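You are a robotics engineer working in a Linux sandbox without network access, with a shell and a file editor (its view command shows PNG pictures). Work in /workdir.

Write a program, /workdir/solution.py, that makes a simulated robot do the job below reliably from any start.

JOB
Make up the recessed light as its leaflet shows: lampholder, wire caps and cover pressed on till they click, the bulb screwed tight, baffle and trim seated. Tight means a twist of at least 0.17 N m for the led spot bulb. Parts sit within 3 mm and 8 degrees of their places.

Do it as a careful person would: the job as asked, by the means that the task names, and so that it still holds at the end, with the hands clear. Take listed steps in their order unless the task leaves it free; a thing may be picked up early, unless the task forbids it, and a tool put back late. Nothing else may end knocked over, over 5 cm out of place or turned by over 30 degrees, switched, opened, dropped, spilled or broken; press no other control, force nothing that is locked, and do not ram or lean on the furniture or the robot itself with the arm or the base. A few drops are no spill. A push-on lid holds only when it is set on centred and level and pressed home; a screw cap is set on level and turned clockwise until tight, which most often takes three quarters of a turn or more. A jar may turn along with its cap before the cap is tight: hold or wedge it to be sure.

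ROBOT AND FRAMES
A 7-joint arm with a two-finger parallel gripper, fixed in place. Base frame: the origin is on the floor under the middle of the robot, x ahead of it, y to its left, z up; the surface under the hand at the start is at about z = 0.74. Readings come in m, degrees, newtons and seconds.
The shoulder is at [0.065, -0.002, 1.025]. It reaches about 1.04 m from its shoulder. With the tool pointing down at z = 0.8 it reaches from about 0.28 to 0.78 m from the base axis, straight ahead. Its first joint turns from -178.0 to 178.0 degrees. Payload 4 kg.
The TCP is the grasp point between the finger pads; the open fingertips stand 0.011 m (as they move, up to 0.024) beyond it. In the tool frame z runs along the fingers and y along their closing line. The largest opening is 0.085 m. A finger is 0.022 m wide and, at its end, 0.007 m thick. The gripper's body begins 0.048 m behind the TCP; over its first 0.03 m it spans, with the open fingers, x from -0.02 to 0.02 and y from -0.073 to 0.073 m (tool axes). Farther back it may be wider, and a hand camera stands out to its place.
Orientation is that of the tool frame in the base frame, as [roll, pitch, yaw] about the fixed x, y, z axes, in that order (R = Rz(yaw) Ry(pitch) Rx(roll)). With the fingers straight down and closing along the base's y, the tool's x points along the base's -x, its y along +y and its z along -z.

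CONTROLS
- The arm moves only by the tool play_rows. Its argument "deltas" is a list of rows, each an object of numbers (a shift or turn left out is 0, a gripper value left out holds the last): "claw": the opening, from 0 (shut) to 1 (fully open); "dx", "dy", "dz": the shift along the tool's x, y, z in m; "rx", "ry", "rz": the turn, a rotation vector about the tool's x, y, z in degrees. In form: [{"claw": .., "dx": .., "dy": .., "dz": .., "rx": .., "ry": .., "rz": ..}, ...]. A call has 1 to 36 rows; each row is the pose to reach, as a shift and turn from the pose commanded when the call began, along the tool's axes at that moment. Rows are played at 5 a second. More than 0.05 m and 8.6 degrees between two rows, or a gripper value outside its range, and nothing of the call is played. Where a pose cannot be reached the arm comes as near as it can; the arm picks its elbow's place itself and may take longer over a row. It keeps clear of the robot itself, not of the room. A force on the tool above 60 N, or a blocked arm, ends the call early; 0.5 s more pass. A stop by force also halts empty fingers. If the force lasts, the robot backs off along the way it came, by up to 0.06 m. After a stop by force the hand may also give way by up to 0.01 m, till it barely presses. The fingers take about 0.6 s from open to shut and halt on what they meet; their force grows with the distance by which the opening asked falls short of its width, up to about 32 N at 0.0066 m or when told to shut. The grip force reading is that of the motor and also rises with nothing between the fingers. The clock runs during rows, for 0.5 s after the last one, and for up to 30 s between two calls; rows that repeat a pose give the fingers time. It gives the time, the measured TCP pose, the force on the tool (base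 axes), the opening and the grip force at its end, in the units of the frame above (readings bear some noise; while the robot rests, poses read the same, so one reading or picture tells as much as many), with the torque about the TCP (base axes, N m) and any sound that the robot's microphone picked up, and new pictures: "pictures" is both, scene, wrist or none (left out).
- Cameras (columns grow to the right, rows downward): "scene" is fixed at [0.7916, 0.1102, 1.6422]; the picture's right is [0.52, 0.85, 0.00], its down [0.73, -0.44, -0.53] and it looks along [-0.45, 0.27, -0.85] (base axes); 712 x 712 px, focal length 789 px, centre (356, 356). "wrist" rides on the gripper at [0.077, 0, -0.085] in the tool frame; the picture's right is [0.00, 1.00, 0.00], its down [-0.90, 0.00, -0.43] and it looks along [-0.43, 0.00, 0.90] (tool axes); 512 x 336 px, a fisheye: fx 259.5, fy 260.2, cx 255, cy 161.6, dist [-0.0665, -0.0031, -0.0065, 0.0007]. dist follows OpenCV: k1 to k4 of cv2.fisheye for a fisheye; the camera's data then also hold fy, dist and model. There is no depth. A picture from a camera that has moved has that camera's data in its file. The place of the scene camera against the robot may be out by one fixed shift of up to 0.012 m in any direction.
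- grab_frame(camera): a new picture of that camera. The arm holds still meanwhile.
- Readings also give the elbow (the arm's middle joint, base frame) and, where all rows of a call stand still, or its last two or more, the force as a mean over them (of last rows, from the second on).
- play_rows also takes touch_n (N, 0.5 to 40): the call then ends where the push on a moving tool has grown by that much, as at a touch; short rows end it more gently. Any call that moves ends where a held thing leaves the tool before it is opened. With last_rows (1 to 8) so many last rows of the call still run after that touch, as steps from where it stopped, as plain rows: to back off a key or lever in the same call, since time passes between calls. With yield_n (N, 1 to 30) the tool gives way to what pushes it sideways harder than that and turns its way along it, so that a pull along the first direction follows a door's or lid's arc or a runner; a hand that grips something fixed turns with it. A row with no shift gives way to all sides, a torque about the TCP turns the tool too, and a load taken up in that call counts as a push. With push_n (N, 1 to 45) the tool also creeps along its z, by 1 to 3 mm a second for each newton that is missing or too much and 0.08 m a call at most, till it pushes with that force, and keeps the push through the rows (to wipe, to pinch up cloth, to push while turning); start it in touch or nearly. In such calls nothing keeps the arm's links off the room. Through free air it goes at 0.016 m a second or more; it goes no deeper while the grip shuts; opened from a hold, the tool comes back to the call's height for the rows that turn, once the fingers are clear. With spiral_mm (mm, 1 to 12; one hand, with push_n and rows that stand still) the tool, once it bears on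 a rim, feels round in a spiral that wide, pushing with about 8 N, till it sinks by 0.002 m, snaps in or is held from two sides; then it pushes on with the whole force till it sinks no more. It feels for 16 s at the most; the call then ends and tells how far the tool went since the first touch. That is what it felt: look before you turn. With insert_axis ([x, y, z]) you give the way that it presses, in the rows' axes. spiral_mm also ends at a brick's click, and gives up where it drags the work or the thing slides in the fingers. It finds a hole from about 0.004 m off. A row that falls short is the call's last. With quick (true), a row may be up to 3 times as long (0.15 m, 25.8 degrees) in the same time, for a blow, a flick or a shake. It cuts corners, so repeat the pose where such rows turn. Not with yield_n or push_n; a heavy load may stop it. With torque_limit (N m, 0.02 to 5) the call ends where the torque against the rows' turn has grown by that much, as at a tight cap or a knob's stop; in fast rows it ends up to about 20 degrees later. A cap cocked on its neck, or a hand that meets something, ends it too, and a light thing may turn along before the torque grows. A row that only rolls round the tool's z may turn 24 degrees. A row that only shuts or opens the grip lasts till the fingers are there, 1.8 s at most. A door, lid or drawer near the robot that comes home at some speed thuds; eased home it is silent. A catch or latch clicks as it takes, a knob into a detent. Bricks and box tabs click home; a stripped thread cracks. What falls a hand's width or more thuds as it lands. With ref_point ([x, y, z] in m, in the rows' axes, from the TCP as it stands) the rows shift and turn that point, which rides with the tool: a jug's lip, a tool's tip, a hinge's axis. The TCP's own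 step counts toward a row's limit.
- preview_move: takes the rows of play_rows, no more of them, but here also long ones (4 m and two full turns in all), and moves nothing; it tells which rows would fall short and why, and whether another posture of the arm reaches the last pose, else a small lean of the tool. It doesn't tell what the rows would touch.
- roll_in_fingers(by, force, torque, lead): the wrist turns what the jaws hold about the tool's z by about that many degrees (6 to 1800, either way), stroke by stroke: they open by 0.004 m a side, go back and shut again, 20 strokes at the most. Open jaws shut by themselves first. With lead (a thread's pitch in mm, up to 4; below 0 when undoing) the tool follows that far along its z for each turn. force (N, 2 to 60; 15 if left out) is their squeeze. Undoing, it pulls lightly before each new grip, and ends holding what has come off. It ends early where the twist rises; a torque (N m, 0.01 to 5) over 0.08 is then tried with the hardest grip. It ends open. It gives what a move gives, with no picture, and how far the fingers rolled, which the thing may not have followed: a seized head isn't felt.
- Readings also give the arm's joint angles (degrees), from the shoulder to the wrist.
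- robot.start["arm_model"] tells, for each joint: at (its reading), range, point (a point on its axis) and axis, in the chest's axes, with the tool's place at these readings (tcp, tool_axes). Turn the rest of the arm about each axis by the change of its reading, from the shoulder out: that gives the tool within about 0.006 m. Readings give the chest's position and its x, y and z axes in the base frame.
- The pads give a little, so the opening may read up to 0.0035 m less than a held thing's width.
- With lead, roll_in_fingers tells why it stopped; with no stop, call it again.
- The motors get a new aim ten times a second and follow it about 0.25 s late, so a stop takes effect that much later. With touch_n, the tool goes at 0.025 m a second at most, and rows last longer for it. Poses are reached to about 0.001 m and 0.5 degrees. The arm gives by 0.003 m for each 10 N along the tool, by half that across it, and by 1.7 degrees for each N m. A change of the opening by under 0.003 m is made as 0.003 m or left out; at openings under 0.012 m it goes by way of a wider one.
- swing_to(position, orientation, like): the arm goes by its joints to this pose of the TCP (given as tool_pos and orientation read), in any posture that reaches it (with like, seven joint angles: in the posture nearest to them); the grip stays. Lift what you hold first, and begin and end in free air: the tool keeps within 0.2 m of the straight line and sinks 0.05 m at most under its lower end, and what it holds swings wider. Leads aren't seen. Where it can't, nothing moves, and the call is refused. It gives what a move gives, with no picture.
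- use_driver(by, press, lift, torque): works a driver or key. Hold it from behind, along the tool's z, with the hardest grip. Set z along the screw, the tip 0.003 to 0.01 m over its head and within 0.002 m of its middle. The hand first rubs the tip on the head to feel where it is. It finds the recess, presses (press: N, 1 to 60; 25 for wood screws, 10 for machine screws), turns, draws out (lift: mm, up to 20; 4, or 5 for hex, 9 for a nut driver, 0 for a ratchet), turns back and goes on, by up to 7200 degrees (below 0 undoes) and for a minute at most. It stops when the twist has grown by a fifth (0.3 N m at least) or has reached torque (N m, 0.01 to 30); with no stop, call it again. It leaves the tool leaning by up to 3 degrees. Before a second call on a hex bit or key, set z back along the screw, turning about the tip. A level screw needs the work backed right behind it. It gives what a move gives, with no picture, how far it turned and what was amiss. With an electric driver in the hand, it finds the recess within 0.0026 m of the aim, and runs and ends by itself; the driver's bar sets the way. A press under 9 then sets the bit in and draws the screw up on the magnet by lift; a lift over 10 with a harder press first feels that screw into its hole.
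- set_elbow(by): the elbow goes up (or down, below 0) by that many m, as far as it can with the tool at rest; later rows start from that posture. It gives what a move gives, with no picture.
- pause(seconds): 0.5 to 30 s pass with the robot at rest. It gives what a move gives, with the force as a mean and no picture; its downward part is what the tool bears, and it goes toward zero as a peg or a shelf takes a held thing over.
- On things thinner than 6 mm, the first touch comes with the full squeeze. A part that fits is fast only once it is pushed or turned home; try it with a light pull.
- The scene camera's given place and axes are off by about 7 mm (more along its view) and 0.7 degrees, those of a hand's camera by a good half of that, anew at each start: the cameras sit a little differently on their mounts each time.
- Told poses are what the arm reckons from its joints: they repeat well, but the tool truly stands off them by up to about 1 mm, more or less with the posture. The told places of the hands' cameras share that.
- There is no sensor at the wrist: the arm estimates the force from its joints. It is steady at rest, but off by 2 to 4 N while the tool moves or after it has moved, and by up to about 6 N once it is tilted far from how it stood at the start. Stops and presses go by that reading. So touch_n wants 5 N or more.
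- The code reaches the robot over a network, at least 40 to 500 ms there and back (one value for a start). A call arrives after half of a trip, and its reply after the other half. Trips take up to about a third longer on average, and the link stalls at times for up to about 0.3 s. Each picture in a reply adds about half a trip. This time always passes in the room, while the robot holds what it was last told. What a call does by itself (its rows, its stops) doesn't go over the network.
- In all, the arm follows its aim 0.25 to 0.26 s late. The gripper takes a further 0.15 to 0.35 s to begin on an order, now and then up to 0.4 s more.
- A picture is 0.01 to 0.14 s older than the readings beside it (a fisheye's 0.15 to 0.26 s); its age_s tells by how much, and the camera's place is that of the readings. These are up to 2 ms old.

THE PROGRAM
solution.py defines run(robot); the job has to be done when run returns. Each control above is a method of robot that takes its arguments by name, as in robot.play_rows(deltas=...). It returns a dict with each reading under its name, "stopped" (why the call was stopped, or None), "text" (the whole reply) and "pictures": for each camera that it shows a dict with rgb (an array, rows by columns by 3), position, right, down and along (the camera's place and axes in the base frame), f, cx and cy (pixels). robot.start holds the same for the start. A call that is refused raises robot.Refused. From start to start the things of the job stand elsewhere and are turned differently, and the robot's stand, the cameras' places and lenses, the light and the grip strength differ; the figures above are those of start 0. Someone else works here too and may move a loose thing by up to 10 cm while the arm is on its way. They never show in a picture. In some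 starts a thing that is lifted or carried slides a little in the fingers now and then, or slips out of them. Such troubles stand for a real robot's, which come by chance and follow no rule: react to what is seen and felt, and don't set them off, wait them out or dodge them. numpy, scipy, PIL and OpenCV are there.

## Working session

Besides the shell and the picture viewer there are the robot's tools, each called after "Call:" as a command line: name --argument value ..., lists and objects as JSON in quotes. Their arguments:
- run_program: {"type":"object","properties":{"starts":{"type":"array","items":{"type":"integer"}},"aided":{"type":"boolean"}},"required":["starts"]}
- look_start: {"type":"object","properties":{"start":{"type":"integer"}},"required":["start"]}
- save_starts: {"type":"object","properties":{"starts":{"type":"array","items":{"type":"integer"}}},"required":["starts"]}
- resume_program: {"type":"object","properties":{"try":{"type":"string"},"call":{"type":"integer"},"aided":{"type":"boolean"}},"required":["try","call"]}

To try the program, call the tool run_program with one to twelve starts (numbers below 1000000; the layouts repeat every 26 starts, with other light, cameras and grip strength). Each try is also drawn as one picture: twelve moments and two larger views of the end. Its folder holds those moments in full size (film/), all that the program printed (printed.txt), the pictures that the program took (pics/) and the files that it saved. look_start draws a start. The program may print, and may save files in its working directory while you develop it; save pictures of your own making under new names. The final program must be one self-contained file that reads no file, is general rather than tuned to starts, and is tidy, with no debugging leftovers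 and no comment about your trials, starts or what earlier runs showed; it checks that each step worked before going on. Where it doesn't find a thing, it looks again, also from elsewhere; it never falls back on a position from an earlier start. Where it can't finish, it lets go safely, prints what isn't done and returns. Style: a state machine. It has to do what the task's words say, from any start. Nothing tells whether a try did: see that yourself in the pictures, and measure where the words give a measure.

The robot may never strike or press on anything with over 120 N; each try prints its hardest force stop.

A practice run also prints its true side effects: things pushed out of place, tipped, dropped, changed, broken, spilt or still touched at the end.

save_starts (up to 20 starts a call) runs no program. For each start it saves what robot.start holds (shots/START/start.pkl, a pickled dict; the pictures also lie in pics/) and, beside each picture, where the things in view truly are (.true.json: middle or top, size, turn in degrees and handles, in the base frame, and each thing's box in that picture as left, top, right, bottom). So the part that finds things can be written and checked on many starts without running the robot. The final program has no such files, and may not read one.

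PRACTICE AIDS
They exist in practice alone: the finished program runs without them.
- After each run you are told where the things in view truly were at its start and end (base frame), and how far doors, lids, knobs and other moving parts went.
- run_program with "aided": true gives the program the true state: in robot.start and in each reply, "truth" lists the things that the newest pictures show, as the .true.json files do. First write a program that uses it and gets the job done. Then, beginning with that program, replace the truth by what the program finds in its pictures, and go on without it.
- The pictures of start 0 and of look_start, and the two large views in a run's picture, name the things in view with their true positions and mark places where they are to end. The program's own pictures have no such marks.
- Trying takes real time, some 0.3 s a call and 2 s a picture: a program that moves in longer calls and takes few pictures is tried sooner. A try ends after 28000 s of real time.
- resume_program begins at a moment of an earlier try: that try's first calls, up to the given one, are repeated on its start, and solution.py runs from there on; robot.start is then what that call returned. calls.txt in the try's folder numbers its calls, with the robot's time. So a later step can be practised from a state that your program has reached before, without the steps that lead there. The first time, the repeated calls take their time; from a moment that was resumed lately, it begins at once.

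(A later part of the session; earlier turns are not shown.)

```bash
cd /workdir; ls dev; cat dev/mk.sh; cat dev/p1_geom.py
```

```text
D.pkl
W.pkl
base.py
dbg.py
ev1.py
ev2.py
lib.py
meas.py
meas3.py
mk.sh
mont.py
p1_geom.py
p2_view.py
p2b_find.py
p3_arm.py
p4_bench.py
x1.py
x2.py
x3.py
x4.py
x5.py
x6.py
x7.py
x8.py
x9.py
xlib.py
cd /workdir; cat dev/p1_geom.py dev/p2_view.py dev/p2b_find.py dev/p3_arm.py dev/dbg.py "$@" > solution.py; python3 -c "import ast;ast.parse(open('solution.py').read())"
from collections import namedtuple
from functools import lru_cache

import cv2
import numpy as np
from scipy.ndimage import gaussian_filter1d
from scipy.spatial.transform import Rotation

UP = np.array([0.0, 0.0, 1.0])
TABLE = 0.74


# ---------------------------------------------------------------- geometry

def unit(v):
    v = np.asarray(v, float)
    return v / np.maximum(np.linalg.norm(v, axis=-1, keepdims=True), 1e-12)


def heading(deg):
    a = np.radians(deg)
    return np.stack([np.cos(a), np.sin(a), 0 * a], axis=-1)


def bearing(v):
    return float(np.degrees(np.arctan2(v[1], v[0])))


def wrap(deg, period=360.0):
    return (deg + period / 2) % period - period / 2


def at_height(p, z):
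    return np.array([p[0], p[1], z])


def turn(rotvec_deg):
    return Rotation.from_rotvec(np.asarray(rotvec_deg, float), degrees=True).as_matrix()


def angle_between(a, b):
    return float(np.degrees(np.arccos(np.clip(unit(a) @ unit(b), -1, 1))))


def tool_down(yaw, pitch=0.0):
    """Fingers down, camera side toward yaw; pitch > 0 swings the fingers toward the camera side."""
    x = heading(yaw)
    return np.column_stack([x, np.cross(-UP, x), -UP]) @ turn([0, pitch, 0])


class Pose(namedtuple("Pose", "p R")):
    """A place and a rotation; `a @ b` chains two poses, `a(points)` carries points out of a's frame."""

    def __call__(self, points):
        return self.p + np.asarray(points, float) @ self.R.T

    def __matmul__(self, other):
        return Pose(self(other.p), self.R @ other.R)

    def inverse(self):
        return Pose(-self.p @ self.R, self.R.T)

    def shifted(self, shift):
        return Pose(self.p + shift, self.R)

    def turned(self, R, pivot):
        return Pose(pivot + R @ (self.p - pivot), R @ self.R)

    def apart(self, other):
        """Distance in m and angle in degrees."""
        return np.linalg.norm(self.p - other.p), np.degrees(Rotation.from_matrix(self.R.T @ other.R).magnitude())

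    @property
    def axis(self):
        return self.R[:, 2]


def level(p, yaw=0.0):
    return Pose(np.asarray(p, float), turn(UP * yaw))


class Kinematics:
    """The arm's joint chain, for choosing poses and postures that it can hold."""

    def __init__(self, start):
        model = start["arm_model"]
        chest, axes = np.array(start["chest position"]), np.array(start["chest axes"]).T
        self.rest = np.array(model["at"])
        self.range = np.array(model["range"])
        self.points = chest + np.array(model["point"]) @ axes.T
        self.axes = unit(np.array(model["axis"]) @ axes.T)
        self.tcp = chest + axes @ np.array(model["tcp"])
        self.tool = axes @ np.array(model["tool_axes"]).T
        self.foot = at_height(self.points[0], 0.0)

    def forward(self, q):
        """Tool poses, joint points and joint axes for a batch of postures."""
        R = np.tile(np.eye(3), (len(q), 1, 1))
        t = np.zeros((len(q), 3))
        points, axes = [], []
        for j, (point, axis) in enumerate(zip(self.points, self.axes)):
            points.append(R @ point + t)
            axes.append(R @ axis)
            a = np.radians(q[:, j] - self.rest[j])[:, None, None]
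            K = np.cross(np.eye(3), axis)
            R = R @ (np.eye(3) + np.sin(a) * K + (1 - np.cos(a)) * (K @ K))
            t = points[-1] - R @ point
        return R @ self.tcp + t, R @ self.tool, np.stack(points, 1), np.stack(axes, 1)

    def descend(self, q, p, R, steps, elbow_up):
        """Damped least squares from the postures q; gives the postures and whether they arrive."""
        q = q.copy()
        for step in range(steps + 1):
            tcp, tool, points, axes = self.forward(q)
            twist = Rotation.from_matrix(R @ tool.transpose(0, 2, 1)).as_rotvec()
            error = np.hstack([p - tcp, 0.3 * twist])
            if step == steps:
                return q, np.linalg.norm(error, axis=1) < 0.002
            J = np.concatenate([np.cross(axes, tcp[:, None] - points), 0.3 * axes], 2).transpose(0, 2, 1)
            if elbow_up:
                J[:, :, 2] = 0
            Jt = J.transpose(0, 2, 1)
            dq = np.degrees(Jt @ np.linalg.solve(J @ Jt + 2e-4 * np.eye(6), error[..., None]))[..., 0]
            q += dq / np.maximum(1, np.abs(dq).max(1, keepdims=True) / 25)

    def postures(self, p, R):
        """The best elbow-up posture for each pose, and its margin in degrees (below 0: out of reach)."""
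        p, R = np.reshape(p, (-1, 3)), np.reshape(R, (-1, 3, 3))
        wrist = p - 0.31 * R[:, :, 2] - self.foot
        reach, rise = np.hypot(wrist[:, 0], wrist[:, 1]), wrist[:, 2] - self.points[1, 2]
        upper, fore = (np.linalg.norm(self.points[k + 2] - self.points[k]) for k in (1, 3))
        span = np.hypot(reach, rise)
        bend = np.arccos(np.clip((span ** 2 - upper ** 2 - fore ** 2) / (2 * upper * fore), -1, 0.99))
        lean = np.arctan2(reach, rise) - np.arctan2(fore * np.sin(bend), upper + fore * np.cos(bend))
        swivel = np.arctan2(wrist[:, 1], wrist[:, 0]) + np.arcsin(np.minimum(0.02 / reach, 1))
        q = np.degrees(np.column_stack([swivel, lean, 0 * lean, bend, np.zeros((len(p), 3))]))
        straight = self.forward(q)[1]
        a, b, c = Rotation.from_matrix(straight.transpose(0, 2, 1) @ R).as_euler("ZYZ", degrees=True).T
        both = np.vstack([np.column_stack([q[:, :4], -a + flip, sign * -b, -c + flip])
                          for flip, sign in ((0, 1), (180, -1))])
        both, arrived = self.descend(both, np.vstack([p, p]), np.vstack([R, R]), 7, True)
        both = wrap(both)
        margin = np.where(arrived, self.margin(both), -99.0)
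        best = np.argmax((np.minimum(margin, 20) + 5 * (both[:, 5] > 0)).reshape(2, -1), axis=0)
        pick = best * len(p) + np.arange(len(p))
        return both[pick], margin[pick]

    def margin(self, q):
        """Degrees left to the nearest joint limit or straight wrist."""
        limits = np.minimum(q - self.range[:, 0], self.range[:, 1] - q).min(1)
        return np.minimum(limits, np.abs(q[:, 5]))
```

```bash
cd /workdir; cat dev/p2_view.py
```

```text
# ---------------------------------------------------------------- the hand

CAMERA_AT = np.array([0.077, 0.0, -0.085])
CAMERA_LEAN = 25.5
FULL_OPEN = 0.085


def fingertip(width):
    """How far the fingertips stand beyond the TCP at an opening."""
    return float(np.interp(width, [0.0, 0.02, 0.038, 0.05, 0.06, 0.07, 0.085],
                           [0.024, 0.0245, 0.0238, 0.0225, 0.0205, 0.0175, 0.011]))


def hand_boxes(width):
    """The gripper as boxes in the tool frame: (low corner, high corner) each."""
    half, tip = width / 2, fingertip(width)
    outer = np.interp(width, [0.0, 0.05, 0.085], [0.063, 0.069, 0.075])
    middle = (half + 0.027 + outer) / 2
    finger = [((-0.011, half, tip - 0.038), (0.011, half + 0.007, tip)),
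              ((-0.008, half + 0.007, tip - 0.042), (0.008, half + 0.013, tip - 0.007)),
              ((-0.016, half, tip - 0.055), (0.016, half + 0.027, tip - 0.040)),
              ((-0.020, max(half - 0.015, 0), tip - 0.072), (0.020, middle + 0.004, tip - 0.055)),
              ((-0.020, 0.0, -0.098), (0.020, outer, tip - 0.072))]
    mirrored = [((lo[0], -hi[1], lo[2]), (hi[0], -lo[1], hi[2])) for lo, hi in finger]
    body = [((-0.038, -0.038, -0.27), (0.038, 0.038, -0.103)),
            ((-0.057, -0.018, -0.125), (-0.03, 0.018, -0.083)),
            ((0.064, -0.014, -0.122), (0.099, 0.014, -0.088)),
            ((0.03, -0.047, -0.172), (0.082, 0.047, -0.14))]
    return np.array(finger + mirrored + body)


# ---------------------------------------------------------------- pictures

class View:
    """One picture of the hand camera. `mount` is the turn and shift that corrects its told pose."""

    def __init__(self, picture, tool, width, mount):
        self.rgb = picture["rgb"].astype(np.float32)
        u, _, vt = np.linalg.svd(np.column_stack([picture[k] for k in ("right", "down", "along")]))
        self.told = Pose(np.array(picture["position"]), u @ vt)
        self.focal = np.array([picture["f"], picture["fy"]])
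        self.centre = np.array([picture["cx"], picture["cy"]])
        self.dist = np.array(picture["dist"])
        self.tool, self.width = tool, width
        self.remount(mount)
        self.table = self.table_colour()
        red, green, blue = cv2.split(self.rgb / self.table)
        self.channels = {"red": red, "blue": blue, "light": (red + green + blue) / 3, "warm": red - blue,
                         "orange": red - (green + blue) / 2, "yellow": green - blue}

    def remount(self, mount):
        self.eye = self.told @ Pose(mount[3:], turn(mount[:3]))

    def table_colour(self):
        """The bare wood's colour in this picture, which all colours are compared with."""
        pixels = np.mgrid[4:self.rgb.shape[1]:6, 4:self.rgb.shape[0]:6].reshape(2, -1).T
        colours = self.rgb[pixels[:, 1], pixels[:, 0]] + 1
        red, green, blue = colours.T
        wood = (red > 1.08 * blue) & (red < 2.1 * blue) & (red < 1.45 * green) & (red > 80)
        if wood.sum() < 50:
            return np.array([190, 160, 130], np.float32)
        wood &= green >= np.percentile(green[wood], 40)
        return np.median(colours[wood], axis=0)

    def bend(self, theta):
        return theta * np.polyval([*self.dist[::-1], 1.0], theta ** 2)

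    def project(self, points):
        c = (points - self.eye.p) @ self.eye.R
        r = np.maximum(np.hypot(c[..., 0], c[..., 1]), 1e-9)
        theta = np.minimum(np.arctan2(r, c[..., 2]), 1.3)
        return c[..., :2] * (self.bend(theta) / r)[..., None] * self.focal + self.centre

    def sample(self, channel, pixels):
        pixels = pixels.astype(np.float32)
        flat = pixels.reshape(-1, pixels.shape[-2], 2)
        values = cv2.remap(self.channels[channel], flat, None, cv2.INTER_LINEAR, borderMode=cv2.BORDER_REPLICATE)
        return values.reshape(pixels.shape[:-1])

    def read(self, channel, points):
        return self.sample(channel, self.project(points))

    def shows(self, points, slack=0.003):
        """Which points lie in the picture with no part of the gripper in front of them."""
        pixels = self.project(points)
        height, width = self.rgb.shape[:2]
        seen = ((pixels[..., 1] > 3) & (pixels[..., 1] < height - 12)
                & (np.linalg.norm(pixels - self.centre, axis=-1) < width / 2 - 10))
        into_tool = self.tool.inverse()
        eye = into_tool(self.eye.p).astype(np.float32)
        ray = (into_tool(points[seen]) - eye + 1e-9).astype(np.float32)
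        free = np.ones(len(ray), bool)
        for low, high in hand_boxes(self.width)[:10].astype(np.float32):
            a, b = (low - slack - eye) / ray, (high + slack - eye) / ray
            enter, leave = np.minimum(a, b).max(1), np.maximum(a, b).min(1)
            free &= (enter > leave) | (enter > 1)
        seen[seen] = free
        return seen


def viewpoint(target, distance, yaw, pitch=0.0, aim=12.0):
    """The tool pose that shows a target at a distance, `aim` degrees above the picture's middle."""
    R = tool_down(yaw, pitch)
    a = np.radians(CAMERA_LEAN - aim)
    return Pose(target - R @ (CAMERA_AT + distance * np.array([-np.sin(a), 0, np.cos(a)])), R)


# ---------------------------------------------------------------- shapes and their fit to pictures

def circle(radius, z, n=48):
    return radius * heading(np.arange(n) * 360 / n) + z * UP


def lathe(*profile):
    return np.vstack([circle(radius, z) for radius, z in profile])


def rectangle(hx, hy, z, x=0.0):
    return np.array([[x - hx, -hy, z], [x + hx, -hy, z], [x + hx, hy, z], [x - hx, hy, z]])


def block(hx, hy, height):
    return np.vstack([rectangle(hx, hy, 0), rectangle(hx, hy, height)])


# The outline of the convex hull of `points`. `inside` is +1 where the channel is higher inside it, 0 if either.
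# An edge with `facing` is flat and shows from that side of the shape (+1: its top) only.
Edge = namedtuple("Edge", "points channel inside facing samples", defaults=(0, 48))


class Shape:
    """A thing's edges, with the origin in the middle of the end that goes down.

    `rings` is what a round thing puts in the way when upright: (radius, top, wall or 0) each."""

    def __init__(self, name, height, edges, hull=None, rings=(), count=1):
        self.name, self.height, self.edges, self.rings, self.count = name, height, edges, rings, count
        self.hull = edges[0].points if hull is None else hull
        self.middle = UP * height / 2
        self.radius = np.linalg.norm(self.hull[:, :2], axis=1).max()


def outline(edge, eye):
    """Evenly spread points of an edge as seen from the eye, and a step along the edge at each."""
    ray = edge.points - eye
    along = unit(ray.mean(0))
    if edge.facing and along[2] * edge.facing > -0.15:
        return None
    across = unit(np.cross(along, np.eye(3)[np.argmin(np.abs(along))]))
    flat = ray @ np.column_stack([across, np.cross(along, across)]) / np.maximum(ray @ along, 1e-3)[:, None]
    order = cv2.convexHull(flat.astype(np.float32), returnPoints=False)[:, 0]
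    order = np.r_[order, order[0]]
    length = np.r_[0, np.cumsum(np.linalg.norm(np.diff(flat[order], axis=0), axis=1))]
    at = (np.arange(edge.samples) + 0.5) / edge.samples * length[-1]
    points, ahead = (np.column_stack([np.interp(s, length, c) for c in edge.points[order].T])
                     for s in (at, at + length[-1] * 1e-3))
    return points, ahead - points


Match = namedtuple("Match", "view points pixels normals found")


def match_edges(shape, pose, view, reach, slack):
    """For each visible point on the shape's edges, the best picture edge within `reach` pixels."""
    parts = []
    steps = np.arange(-reach - 2, reach + 2.01, 0.5)
    for edge in shape.edges:
        seen = outline(edge, pose.inverse()(view.eye.p))
        if seen is None:
            continue
        points, step = seen
        pixels = view.project(pose(points))
        tangent = unit(view.project(pose(points + step)) - pixels)
        normals = tangent[:, ::-1] * (1, -1)
        normals *= np.sign((normals * (pixels - pixels.mean(0))).sum(1))[:, None]
        grid = pixels[:, None] + steps[:, None] * normals[:, None]
        profile = np.mean([view.sample(edge.channel, grid + k * tangent[:, None]) for k in (-1, 0, 1)], axis=0)
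        light = view.sample("light", grid).mean(1, keepdims=True)
        slope = -2 * gaussian_filter1d(profile, 1.4, axis=1, order=1) / (light + 0.15)
        slope = slope * edge.inside if edge.inside else np.abs(slope)
        best = 4 + np.argmax((slope * (1 - 0.4 * (steps / reach) ** 2))[:, 4:-4], axis=1)
        rows = np.arange(len(best))
        for _ in range(2):
            best += np.argmax([slope[rows, best + k] for k in (-1, 0, 1)], axis=0) - 1
        before, peak, after = (slope[rows, best + k] for k in (-1, 0, 1))
        offset = steps[best] + 0.25 * np.clip((before - after) / np.minimum(before - 2 * peak + after, -1e-9), -1, 1)
        found = (peak > 0.025) & (peak >= before) & (peak >= after)
        keep = view.shows(pose(points), slack)
        parts.append([a[keep] for a in (points, pixels + offset[:, None] * normals, normals, found)])
    return Match(view, *(np.concatenate(column) for column in zip(*parts))) if parts else None


def misses(matches, pose):
    """How many pixels each matched picture edge lies off the shape's edge."""
    return np.concatenate([((m.view.project(pose(m.points)) - m.pixels) * m.normals).sum(1) for m in matches])


def solve(residuals, x, weights, scale):
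    """A few robust Gauss-Newton steps, with a pull of the unknowns (in units of their spread) to zero."""
    for _ in range(2):
        r = residuals(x)
        J = np.column_stack([(residuals(x + 1e-3 * e) - r) / 1e-3 for e in np.eye(len(x))])
        for _ in range(3):
            w = weights / (1 + (r / scale) ** 2)
            dx = -np.linalg.solve(J.T @ (J * w[:, None]) + np.eye(len(x)), J.T @ (w * r) + x)
            x, r = x + dx, r + J @ dx
    return x


ON_TABLE = (0.05, 0.05, 0, 0, 0, 60)
Fit = namedtuple("Fit", "pose quality")


def fit(shape, guess, views, spread=ON_TABLE, axes=np.eye(3), reaches=(6, 3, 2), slack=0.003):
    """Moves a shape onto its edges in the views. `spread`: how far it may shift and turn along `axes`.

    The quality is the share of its visible edge that the pictures bear out."""
    spread = np.array(spread, float)
    free = spread > 0
    pivot = guess(shape.middle)

    def moved(x):
        change = np.zeros(6)
        change[free] = x * spread[free]
        return guess.turned(turn(axes @ change[3:]), pivot).shifted(axes @ change[:3])

    x = np.zeros(free.sum())
    for reach in reaches:
        matches = [m for m in (match_edges(shape, moved(x), view, reach, slack) for view in views) if m]
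        found = np.concatenate([m.found for m in matches] + [np.zeros(0, bool)])
        if found.sum() < 10:
            return Fit(guess, 0.0)
        x = solve(lambda x: misses(matches, moved(x)), x, found * 1.0, max(0.6, reach / 4))
    borne_out = found & (np.abs(misses(matches, moved(x))) < 1.0)
    return Fit(moved(x), borne_out.sum() / max(len(found), 0.5 * sum(e.samples for e in shape.edges)))


def fit_with_mount(shape, guess, views):
    """Fits a fixed, level shape to several views together with the camera's place on the hand."""
    spread = np.array([0.6, 0.6, 0.6, 0.005, 0.005, 0.005, 0.05, 0.05, 20])

    def moved(x):
        change = x * spread
        for view in views:
            view.remount(change[:6])
        return guess.turned(turn(UP * change[8]), guess.p).shifted([change[6], change[7], 0])

    x = np.zeros(9)
    for reach in (16, 12, 8, 5, 3, 2, 2):
        matches = [m for m in (match_edges(shape, moved(x), view, reach, 0.003) for view in views) if m]
        found = np.concatenate([m.found for m in matches])
        x = solve(lambda x: misses(matches, moved(x)), x, found * 0.5, max(0.6, reach / 4))
    quality = np.mean(found & (np.abs(misses(matches, moved(x))) < 1.0))
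    return Fit(moved(x), quality), (x * spread)[:6]


# ---------------------------------------------------------------- the things of the job (m)

# The housing's frame: on the table under the can's middle, x toward the splice box.
PLATE_TOP, CAN_FLOOR, SEAT_TOP, CAN_TOP, CAN_BORE = 0.019, 0.022, 0.0305, 0.090, 0.063
BOX_AT, BOX_TOP, BOX_HX, BOX_HY = 0.1185, 0.063, 0.025, 0.053
WIRE_PITCH, WIRE_TIP = 0.033, 0.051

HOUSING = Shape("housing", 0.0, [Edge(circle(CAN_BORE, CAN_TOP, 120), "light", -1, 1, 96),
                                 Edge(rectangle(BOX_HX, BOX_HY, BOX_TOP, BOX_AT), "light", -1, 1, 80),
                                 Edge(circle(0.0236, SEAT_TOP), "light", 1, 1, 32)])
STAND = Shape("stand", 0.020, [Edge(block(0.028, 0.028, 0.020), "yellow", 1),
                               Edge(circle(0.0138, 0.020), "red", -1, 1)])
HOLDER = Shape("lampholder", 0.038, [Edge(lathe((0.019, 0), (0.019, 0.038)), "blue", 1),
                                     Edge(circle(0.0134, 0.038), "blue", -1, 1)], rings=[(0.019, 0.038, 0)])
BULB_BASE = lathe((0.011, 0), (0.013, 0.002), (0.013, 0.023))
BULB_BODY = lathe((0.013, 0.023), (0.0253, 0.047), (0.0253, 0.064), (0.024, 0.066))
BULB = Shape("bulb", 0.066, [Edge(BULB_BODY, "blue", 1, 0, 64), Edge(circle(0.021, 0.066), "yellow", 1, 1, 32)],
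             np.vstack([BULB_BASE, BULB_BODY]), rings=[(0.0253, 0.066, 0)])
CAP = Shape("wire cap", 0.019, [Edge(lathe((0.0064, 0), (0.007, 0.0008), (0.007, 0.0175), (0.006, 0.019)), "orange", 1)],
            rings=[(0.007, 0.019, 0)], count=3)
COVER = Shape("cover", 0.011, [Edge(block(0.058, 0.030, 0.011), "red", -1, 0, 64),
                               Edge(rectangle(0.0083, 0.0185, 0.011), "yellow", 1, 1, 32)])
BAFFLE = Shape("baffle", 0.037, [Edge(lathe((0.035, 0), (0.067, 0.0215), (0.067, 0.0235), (0.063, 0.037)), "red", -1, 0, 72),
                                 Edge(circle(0.0333, 0.001), "red", 1, 1)],
               rings=[(0.067, 0.024, 0.008), (0.063, 0.037, 0.004), (0.06, 0.014, 0.027)])
TRIM = Shape("trim", 0.018, [Edge(lathe((0.075, 0.0075), (0.075, 0.015), (0.07, 0.0175)), "blue", 1, 0, 72),
                             Edge(circle(0.0525, 0.016), "blue", -1, 1, 56)],
             lathe((0.058, 0), (0.075, 0.0075), (0.075, 0.018)), rings=[(0.075, 0.018, 0.0225)])
# The leaflet's frame: on the table under the middle of its front edge, y toward its back.
LEAFLET_SLOPE = 0.5
LEAFLET = Shape("leaflet", 0.265, [], np.array([[x, z * LEAFLET_SLOPE, z] for x in (-0.21, 0.21) for z in (0, 0.265)]))
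```

```bash
cd /workdir; cat dev/p2b_find.py
```

```text
# ---------------------------------------------------------------- finding things in one picture

class Plan:
    """A picture redrawn as seen from straight above, true to scale at one height."""

    STEP = 0.002

    def __init__(self, view, z, half=0.42):
        eye = view.eye.p
        half = min(half, 1.1 * (eye[2] - z))
        span = np.arange(-half, half, self.STEP)
        x, y = np.meshgrid(eye[0] + span, eye[1] + span)
        self.view, self.points = view, np.stack([x, y, 0 * x + z], axis=-1)
        self.pixels = view.project(self.points)
        coarse = view.shows(self.points[::3, ::3]).astype(np.uint8)
        self.seen = cv2.resize(coarse, x.shape, interpolation=cv2.INTER_NEAREST) > 0

    def channel(self, name):
        return self.view.sample(name, self.pixels)

    def offsets(self, radius):
        span = np.arange(-int(radius / self.STEP) - 2, int(radius / self.STEP) + 3) * self.STEP
        return np.meshgrid(span, span)

    def mean(self, image, inner, outer):
        """The mean of an image over a ring round each point."""
        r = np.hypot(*self.offsets(outer))
        ring = (r >= inner) & (r <= outer)
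        return cv2.filter2D((image * self.seen).astype(np.float32), -1, ring / ring.sum())

    def round_edge(self, name, radius, inside):
        """The share of a circle round each point that is an edge, with the channel higher or lower inside."""
        image = cv2.GaussianBlur(np.log(self.channel(name) + 0.1), (0, 0), 0.8)
        gy, gx = np.gradient(image)
        weight = self.seen / (np.hypot(gx, gy) + 0.02)
        dx, dy = self.offsets(radius)
        r = np.maximum(np.hypot(dx, dy), 1e-6)
        ring = np.exp(-0.5 * ((r - radius) / self.STEP) ** 2)
        ring *= -inside / ring.sum() / r
        return sum(cv2.filter2D((g * weight).astype(np.float32), -1, ring * d) for g, d in ((gx, dx), (gy, dy)))

    def peaks(self, score, least, count, apart=0.02):
        score, found = np.where(self.seen, score, 0), []
        while len(found) < count and score.max() > least:
            point = self.points.reshape(-1, 3)[np.argmax(score)]
            found.append(at_height(point, TABLE))
            score[np.linalg.norm(self.points - point, axis=-1) < apart] = 0
        return found


def best_fit(shape, guesses, view, **options):
    """The best of several guesses: each is tried quickly, the best three fully."""
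    if len(guesses) > 3:
        tried = [fit(shape, guess, [view], **{**options, "reaches": (6,)}) for guess in guesses]
        guesses = [f.pose for f in sorted(tried, key=lambda f: -f.quality)[:3]]
    return max((fit(shape, guess, [view], **options) for guess in guesses), key=lambda f: f.quality)


def lying(shape, middle, yaw, rise=0.0):
    """A round part on its side, its top end toward yaw and raised by `rise` degrees."""
    R = turn(UP * yaw) @ turn([0, 90 - rise, 0])
    pose = Pose(middle - R @ shape.middle, R)
    return pose.shifted(UP * (TABLE - pose(shape.hull)[:, 2].min()))


def median_of(view, channel, points):
    seen = view.shows(points, 0.0)
    return float(np.median(view.read(channel, points)[seen])) if seen.any() else np.nan


def find_housing(view):
    plan = Plan(view, TABLE + CAN_TOP)
    dark = plan.channel("red") < 0.62
    score = plan.round_edge("light", CAN_BORE, -1) * plan.mean(dark, 0, 0.055) * plan.mean(dark, 0, 0.02)
    fits = []
    for centre in plan.peaks(score, 0.15, 2):
        guesses = [level(centre, yaw) for yaw in range(0, 360, 4)]
        box = rectangle(0.8 * BOX_HX, 0.9 * BOX_HY, BOX_TOP, BOX_AT)
        box = np.vstack([box, (box + box.mean(0)) / 2])
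        light = [view.read("red", g(box)).mean() + 1 - view.shows(g(box)).mean() for g in guesses]
        fits.append(best_fit(HOUSING, [guesses[k] for k in np.argsort(light)[:8]], view))
    return fits


def find_stand(view):
    plan = Plan(view, TABLE + STAND.height)
    score = plan.round_edge("red", 0.0138, -1) * plan.mean(plan.channel("yellow") > 0.06, 0.016, 0.027)
    fits = [best_fit(STAND, [level(p, yaw) for yaw in range(0, 90, 15)], view) for p in plan.peaks(score, 0.25, 2)]
    return [f for f in fits if median_of(view, "red", f.pose(circle(0.008, STAND.height))) < 0.65]


def find_trim(view):
    plan = Plan(view, TABLE + TRIM.height)
    score = plan.round_edge("blue", 0.075, 1) + plan.round_edge("blue", 0.0525, -1)
    fits = [fit(TRIM, level(p), [view]) for p in plan.peaks(score, 0.5, 2)]
    return [f for f in fits if median_of(view, "blue", f.pose(circle(0.064, TRIM.height))) > 1.05]


def find_baffle(view):
    plan = Plan(view, TABLE + 0.015)
    light = plan.channel("red")
    score = plan.mean(light < 0.4, 0.04, 0.062) * plan.mean(light > 0.45, 0, 0.022)
    return [fit(BAFFLE, level(p), [view], reaches=(12, 6, 3, 2)) for p in plan.peaks(score, 0.4, 1)]


def white_blobs(view, z, inner, outer):
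    plan = Plan(view, z)
    blue = plan.channel("blue")
    white = (blue > 1.12) & (plan.channel("warm") < -0.15)
    return plan.peaks(plan.mean(white, 0, inner) - plan.mean(white, outer, outer + 0.012), 0.35, 3, 0.035)


def find_holder(view):
    plan = Plan(view, TABLE + HOLDER.height)
    score = plan.round_edge("blue", 0.019, 1) + plan.round_edge("blue", 0.0134, -1)
    fits = [fit(HOLDER, level(p), [view]) for p in plan.peaks(score, 0.5, 3)]
    return [f for f in fits if median_of(view, "blue", f.pose(circle(0.0165, HOLDER.height))) > 1.05]


def find_bulb(view):
    fits = []
    for p in white_blobs(view, TABLE + 0.025, 0.02, 0.036):
        guesses = [lying(BULB, p - 0.008 * heading(yaw), yaw, 16) for yaw in range(0, 360, 20)]
        fits.append(best_fit(BULB, guesses, view, reaches=(10, 6, 3, 2)))
    return fits


def cap_coloured(view, pose):
    """Whether a place is deep orange and most of what lies round it is not."""
    middle = pose(CAP.middle)
    inner, outer = (view.read("orange", points) / (view.read("red", points) + 0.01)
                    for points in (middle + circle(0.003, 0, 12), middle + circle(0.019, 0)))
    return np.median(inner) > 0.44 and np.percentile(outer, 62) < 0.25


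def find_caps(view):
    plan = Plan(view, TABLE + 0.008)
    red = plan.channel("red")
    orange = (plan.channel("orange") > 0.4 * red) & (plan.channel("yellow") < 0.48 * red) & (red > 0.4)
    score = plan.mean(orange, 0, 0.007) - 2 * plan.mean(orange, 0.017, 0.026)
    fits = [best_fit(CAP, [lying(CAP, p, yaw) for yaw in (0, 45, 90, 135)] + [level(p)], view, reaches=(4, 2, 2))
            for p in plan.peaks(score, 0.4, 6, 0.014)]
    return [f for f in fits if cap_coloured(view, f.pose)]


def cap_sense(view, pose):
    """Above 0 where the picture shows the cap's closed end at the pose's top, below 0 where at its bottom.

    A dark groove runs round the cap nearer its closed end, and the open end has a dark hole."""
    eye = pose.inverse()(view.eye.p) - CAP.middle
    end_on, sense = unit(eye)[2], 0.0
    if abs(end_on) < 0.8:
        along = np.arange(0.002, 0.0171, 0.00025)
        side = 0.007 * heading(bearing(eye) + np.linspace(-50, 50, 30))
        light = view.read("red", pose(side[:, None] + along[:, None] * UP)).mean(0)
        dip = (np.roll(light, 8) + np.roll(light, -8)) / 2 / light - 1
        sense += dip[np.abs(along - 0.0125) < 0.0011].max() - dip[np.abs(along - 0.0065) < 0.0011].max()
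    if abs(end_on) > 0.5:
        face = np.vstack([circle(r, CAP.height * (end_on > 0), 16) for r in (0.001, 0.002, 0.003, 0.004)])
        light = view.read("red", pose(face))
        spot = 1 - np.percentile(light, 5) / np.percentile(light, 80)
        sense -= np.sign(end_on) * np.clip(spot - 0.17, -0.08, 0.15)
    return sense


def find_cover(view):
    plan = Plan(view, TABLE + COVER.height)
    yellow = plan.channel("yellow")
    score = plan.mean(yellow > 0.4, 0, 0.016) * plan.mean(plan.channel("warm") < -0.03, 0.021, 0.029)
    return [best_fit(COVER, [level(p, yaw) for yaw in range(0, 180, 12)], view) for p in plan.peaks(score, 0.12, 2)]


FINDERS = {STAND: find_stand, HOLDER: find_holder, BULB: find_bulb, CAP: find_caps,
           COVER: find_cover, BAFFLE: find_baffle, TRIM: find_trim}


def find_leaflet(views, housing):
    """The leaflet's pose: where its lower part is grey paper and the strip round it is wood."""
    xs, zs = np.linspace(-0.195, 0.195, 9), (0.012, 0.03, 0.06)
    paper = np.array([[x, 0.008 * LEAFLET_SLOPE, 0.008] for x in xs]
                     + [[x, z * LEAFLET_SLOPE, z] for x in (-0.2, 0.2) for z in zs])
    wood = np.array([[x, -0.008, 0] for x in xs] + [[x, z * LEAFLET_SLOPE, z] for x in (-0.225, 0.225) for z in zs])
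    x, y = np.meshgrid(np.arange(-0.3, 0.35, 0.01), np.arange(0.12, 0.4, 0.007))
    shifts = np.stack([x, y, 0 * x], axis=-1).reshape(-1, 1, 3)
    best = (-np.inf, None)
    for yaw in range(-21, 22, 3):
        score = 0
        for points, sign in ((paper, -1), (wood, 1)):
            world = housing(shifts + level([0, 0, 0], yaw)(points))
            for view in views:
                pixels = view.project(world)
                warmth = view.sample("warm", pixels) / (view.sample("light", pixels) + 0.1)
                inside = (pixels[..., 1] > 0) & (pixels[..., 1] < view.centre[1] + 30)
                score = score + sign * (np.clip(warmth + 0.16, -0.1, 0.1) * inside).sum(1)
        if score.max() > best[0]:
            best = (score.max(), housing @ level(shifts[np.argmax(score), 0], yaw))
    return best[1]
```

```bash
cd /workdir; cat dev/p3_arm.py; cat dev/dbg.py
```

```text
# ---------------------------------------------------------------- room to move

class Solid(namedtuple("Solid", "pose hx hy radius top wall", defaults=(0.0,))):
    """An upright prism with a rounded rectangle for its plan; with `wall`, only its wall of that thickness."""

    def gap(self, points):
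        q = np.abs((points - self.pose.p) @ self.pose.R[:, :2]) - (self.hx, self.hy)
        side = np.linalg.norm(np.maximum(q, 0), axis=-1) + np.minimum(q.max(-1), 0) - self.radius
        if self.wall:
            side = np.abs(side + self.wall / 2) - self.wall / 2
        above = points[..., 2] - self.top
        return np.hypot(np.maximum(side, 0), np.maximum(above, 0)) + np.minimum(np.maximum(side, above), 0)


def solids_of(shape, pose):
    """What a thing puts in the hand's way."""
    if shape is HOUSING:
        box = pose @ level([BOX_AT, 0, 0])
        return [Solid(pose @ level([0.035, 0, 0]), 0.125, 0.079, 0, TABLE + PLATE_TOP),
                Solid(pose, 0, 0, CAN_BORE + 0.003, TABLE + CAN_TOP, 0.003),
                Solid(pose, 0, 0, 0.0236, TABLE + SEAT_TOP, 0.004),
                Solid(box, BOX_HX + 0.002, BOX_HY + 0.002, 0, TABLE + BOX_TOP, 0.002)] + [
                Solid(box @ level([0, k * WIRE_PITCH, 0]), 0, 0, 0.003, TABLE + WIRE_TIP) for k in (-1, 0, 1)]
    if shape is LEAFLET:
        return [Solid(pose @ level([0, 0.1 + 0.5 * rise * LEAFLET_SLOPE, 0]), 0.22, 0.11 - 0.5 * rise * LEAFLET_SLOPE,
                      0, TABLE + rise + 0.045) for rise in np.arange(0, LEAFLET.height, 0.045)]
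    if shape.rings and pose.axis[2] > 0.99:
        return [Solid(level(pose(shape.middle)), 0, 0, radius, pose.p[2] + top, wall) for radius, top, wall in shape.rings]
    pieces = [pose(points) for points in ((BULB_BASE, BULB_BODY) if shape is BULB else (shape.hull,))]
    boxes = [cv2.minAreaRect(points[:, :2].astype(np.float32) * 1000) for points in pieces]
    return [Solid(level(at_height(centre, 0) / 1000, yaw), size[0] / 2000, size[1] / 2000, 0, points[:, 2].max())
            for points, (centre, size, yaw) in zip(pieces, boxes)]


@lru_cache(maxsize=64)
def hand_points(millimetres):
    """Points all over the gripper's surface, closest together on the fingers."""
    points = []
    for low, high in hand_boxes(millimetres / 1000):
        spacing = 0.004 if high[2] > 0 else 0.009 if high[2] > -0.08 else 0.02
        lines = [np.linspace(a, b, int(np.ceil((b - a) / spacing)) + 1) for a, b in zip(low, high)]
        grid = np.stack(np.meshgrid(*lines), axis=-1).reshape(-1, 3)
        points.append(grid[(np.isclose(grid, low) | np.isclose(grid, high)).any(1)])
    return np.vstack(points)


def hand(width):
    return hand_points(int(round(width * 1000)))


def clearance(points, poses, solids, ample=0.03):
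    """For each pose, the least gap between the points that ride on it and the solids."""
    if not len(poses):
        return np.zeros(0)
    world = (points @ np.array([pose.R.T for pose in poses]) + np.array([pose.p for pose in poses])[:, None])
    least = np.full(len(poses), ample)
    for solid in solids:
        span = np.hypot(solid.hx, solid.hy) + solid.radius + ample
        near = ((world[..., 2] < solid.top + ample) & (np.abs(world[..., 0] - solid.pose.p[0]) < span)
                & (np.abs(world[..., 1] - solid.pose.p[1]) < span))
        np.minimum.at(least, np.nonzero(near)[0], solid.gap(world[near]))
    return least


def between(a, b, count):
    """Poses on the straight way from a to b, both included."""
    twist = Rotation.from_matrix(b.R @ a.R.T).as_rotvec(degrees=True)
    return [Pose(a.p + k * (b.p - a.p), turn(k * twist) @ a.R) for k in np.linspace(0, 1, count)]


# ---------------------------------------------------------------- the arm

class Fault(Exception):
    """A step did not work out; the job goes on from a fresh look."""


CRUISE = TABLE + 0.135
TABLE_TOP = Solid(level([0, 0, 0]), 2.0, 2.0, 0, TABLE)


class Arm:
    """Moves the tool, keeping the hand, the arm and what it holds clear of the known solids."""

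    def __init__(self, robot):
        self.robot = robot
        self.kin = Kinematics(robot.start)
        self.mount = np.zeros(6)
        self.solids = []
        self.load = np.zeros((0, 3))
        self.note(robot.start)

    def note(self, reply):
        LOG(reply)
        self.reply = reply
        self.pose = Pose(np.array(reply["tool_pos"]),
                         Rotation.from_euler("xyz", reply["orientation"], degrees=True).as_matrix())
        self.joints = np.array(reply["joint angles"])
        self.width = reply["grip_width"]
        self.force = np.array(reply["force"])
        return reply

    def look(self, name=""):
        reply = self.robot.grab_frame(camera="wrist")
        SAVE(name, reply, self)
        return View(reply["pictures"]["wrist"], self.pose, self.width, self.mount)

    def set_opening(self, width):
        return self.note(self.robot.play_rows(deltas=[{"claw": float(np.clip(width / FULL_OPEN, 0, 1))}]))

    def rows(self, goal, step):
        relative = self.pose.inverse() @ goal
        distance, angle = self.pose.apart(goal)
        change = np.r_[relative.p, Rotation.from_matrix(relative.R).as_rotvec(degrees=True)]
        count = max(1, int(np.ceil(max(distance / step, angle / 6))))
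        return [dict(zip(("dx", "dy", "dz", "rx", "ry", "rz"), (change * k / count).tolist()))
                for k in range(1, count + 1)]

    def line(self, goal, step=0.025, **options):
        """Goes straight to the goal, `step` m a row, unless something stops it."""
        for _ in range(6):
            rows = self.rows(goal, step)
            self.note(self.robot.play_rows(deltas=(rows + rows[-1:])[:36], **options))
            if len(rows) <= 36 or self.reply["stopped"]:
                break
        return self.reply

    def go(self, goal, step=0.025):
        """A straight move through free air, which has to arrive."""
        for _ in range(3):
            if self.line(goal, step)["stopped"]:
                raise Fault("a move was stopped: " + self.reply["stopped"])
            distance, angle = self.pose.apart(goal)
            if distance < 0.004 and angle < 2:
                return
        raise Fault("a pose was out of reach")

    def settle(self, goal, step=0.015):
        """Like go, to a fraction of a millimetre."""
        self.go(goal, step)
        for _ in range(2):
            distance, angle = self.pose.apart(goal)
            if distance > 0.0004 or angle > 0.3:
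                self.go(goal, step)

    def body(self):
        return np.vstack([hand(self.width), self.load])

    def links_clear(self, postures):
        """For each posture, whether the arm from the elbow to the wrist stays off the solids."""
        joints = self.kin.forward(postures)[2]
        points = np.concatenate([joints[:, 3:6] + k * (joints[:, 4:7] - joints[:, 3:6]) for k in (0, 0.5, 1)], axis=1)
        return np.min([solid.gap(points).min(1) for solid in self.solids + [TABLE_TOP]], axis=0) > 0.07

    def ease(self, poses):
        """For each pose, the margin in degrees with which the arm can hold it (below 0: it can't), and how."""
        postures, margin = self.kin.postures([pose.p for pose in poses], [pose.R for pose in poses])
        radius = np.array([np.hypot(*(pose.p - self.kin.foot)[:2]) for pose in poses])
        return np.where(self.links_clear(postures) & (radius > 0.18), margin, -99.0), postures

    def can_follow(self, goal):
        """Whether the joints can follow the straight way to the goal from where they are."""
        distance, angle = self.pose.apart(goal)
        q = self.joints[None]
        for pose in between(self.pose, goal, 2 + int(max(distance / 0.04, angle / 10)))[1:]:
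            q, arrived = self.kin.descend(q, pose.p[None], pose.R[None], 4, False)
            if not arrived[0] or self.kin.margin(q)[0] < 6 or not self.links_clear(q)[0]:
                return False
        return np.abs(q - self.ease([goal])[1]).max() < 25

    def way_is_clear(self, way, body):
        """Whether the way keeps 2 cm off everything, or at least comes no nearer than its ends."""
        gaps = clearance(body, way, self.solids + [TABLE_TOP])
        return gaps.min() >= min(0.02, gaps[0], gaps[-1]) - 0.0005

    def aloft(self, pose, body, extra=0.0):
        """A pose of the same attitude over everything on the table, drawn in if the reach asks for it."""
        rise = max(0.0, CRUISE + extra - pose(body)[:, 2].min())
        inward = unit(at_height(self.kin.foot - pose.p, 0))
        options = [pose.shifted(UP * rise + inward * k) for k in (0, 0.02, -0.03, 0.04, -0.06, 0.07, 0.1, 0.15, 0.2)]
        margin = self.ease(options)[0]
        good = [clear and m for clear, m in zip(clearance(body, options, self.solids) >= 0.02, np.clip(margin, -1, 10))]
        return options[int(np.argmax(good))]

    def swing_is_clear(self, start, goal, body):
        postures = start + np.linspace(0, 1, 25)[:, None] * (goal - start)
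        way = [Pose(p, R) for p, R in zip(*self.kin.forward(postures)[:2])]
        lowest = min(pose(body)[:, 2].min() for pose in way)
        return lowest > CRUISE - 0.015 and self.way_is_clear(way, body) and self.links_clear(postures).all()

    def swing_joints(self, posture, halvings=2):
        """Goes to a posture by the joints, in halves where the whole swing is refused."""
        p, R = (a[0] for a in self.kin.forward(posture[None])[:2])
        try:
            self.note(self.robot.swing_to(position=p.tolist(), like=posture.tolist(),
                                          orientation=Rotation.from_matrix(R).as_euler("xyz", degrees=True).tolist()))
        except self.robot.Refused as refusal:
            NOTE("refused", refusal, posture)
            return bool(halvings) and all(self.swing_joints(q, halvings - 1) for q in ((self.joints + posture) / 2, posture))
        if self.reply["stopped"]:
            raise Fault("a swing was stopped: " + self.reply["stopped"])
        return True

    def swing(self, goal):
        return self.swing_joints(self.ease([goal])[1][0])

    def rise(self, extra=0.0):
        goal = self.aloft(self.pose, self.body(), extra)
        if self.pose.apart(goal)[0] > 0.003:
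            self.go(goal)

    def travel(self, goal):
        """Takes the tool to the goal: straight if that is free, else over the top of everything."""
        body = self.body()
        if self.way_is_clear(between(self.pose, goal, 16), body) and self.can_follow(goal):
            return self.go(goal)
        for extra in (0.0, 0.04, 0.08):
            start, end = self.aloft(self.pose, body, extra), self.aloft(goal, body, extra)
            if self.swing_is_clear(*self.ease([start, end])[1], body):
                self.rise(extra)
                if self.swing(end):
                    return self.go(goal)
        self.rise(0.04)
        for place in (self.pose.p, goal.p):
            side = bearing(place - self.kin.foot)
            self.swing(Pose(self.kin.foot + 0.45 * heading(side) + UP * (TABLE + 0.33), tool_down(side)))
        if not self.swing(self.aloft(goal, body, 0.04)):
            raise Fault("the arm found no way to a pose")
        return self.go(goal)

    def pick_viewpoint(self, target, distance, yaws=range(0, 360, 20), off=(0, 0, 0)):
        """A reachable pose with the camera over the target (or aside by `off`), near to the present posture."""
        poses, slant = [], []
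        for yaw in yaws:
            for pitch, aim in ((0, 14), (12, 14), (25, 14), (25, 0), (40, 14), (50, 14), (-15, 14)):
                poses.append(viewpoint(target, distance, yaw, pitch, aim).shifted(np.asarray(off)))
                slant.append(abs(CAMERA_LEAN - aim - pitch))
        margin, postures = self.ease(poses)
        gaps = clearance(self.body(), poses, self.solids + [TABLE_TOP])
        cost = (np.array(slant) + 0.08 * np.abs(postures - self.joints).max(1) + 2 * np.maximum(20 - margin, 0)
                + 1000 * ((margin < 8) | (gaps < 0.02)))
        return poses[np.argmin(cost)] if cost.min() < 1000 else None


import pickle as _pk
_n = [0]
def LOG(reply, tag=""):
    keep = [l for l in reply["text"].split("\n") if not l.startswith(("chest", "elbow", "joints allow"))]
    open("log.txt", "a").write(tag + " | ".join(keep).replace("joint angles","q").replace("orientation","o").replace("tool_pos","p").replace("grip_","") + "\n")
def NOTE(*a):
    with np.printoptions(precision=4, suppress=True, linewidth=200):
        open("log.txt", "a").write("## " + " ".join(("%.4f" % x if isinstance(x, float) else str(x)) for x in a) + "\n")
def SAVE(name, reply, arm):
    _n[0] += 1
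    pic = list(reply["pictures"].values())[0]
    f = f"v{_n[0]:03d}_{name.replace(' ','')}.pkl"
    NOTE("pic", f)
    _pk.dump(dict(pic=pic, p=arm.pose.p, R=arm.pose.R, mount=arm.mount.copy(), width=arm.width, truth=reply.get("truth")), open(f, "wb"))
```

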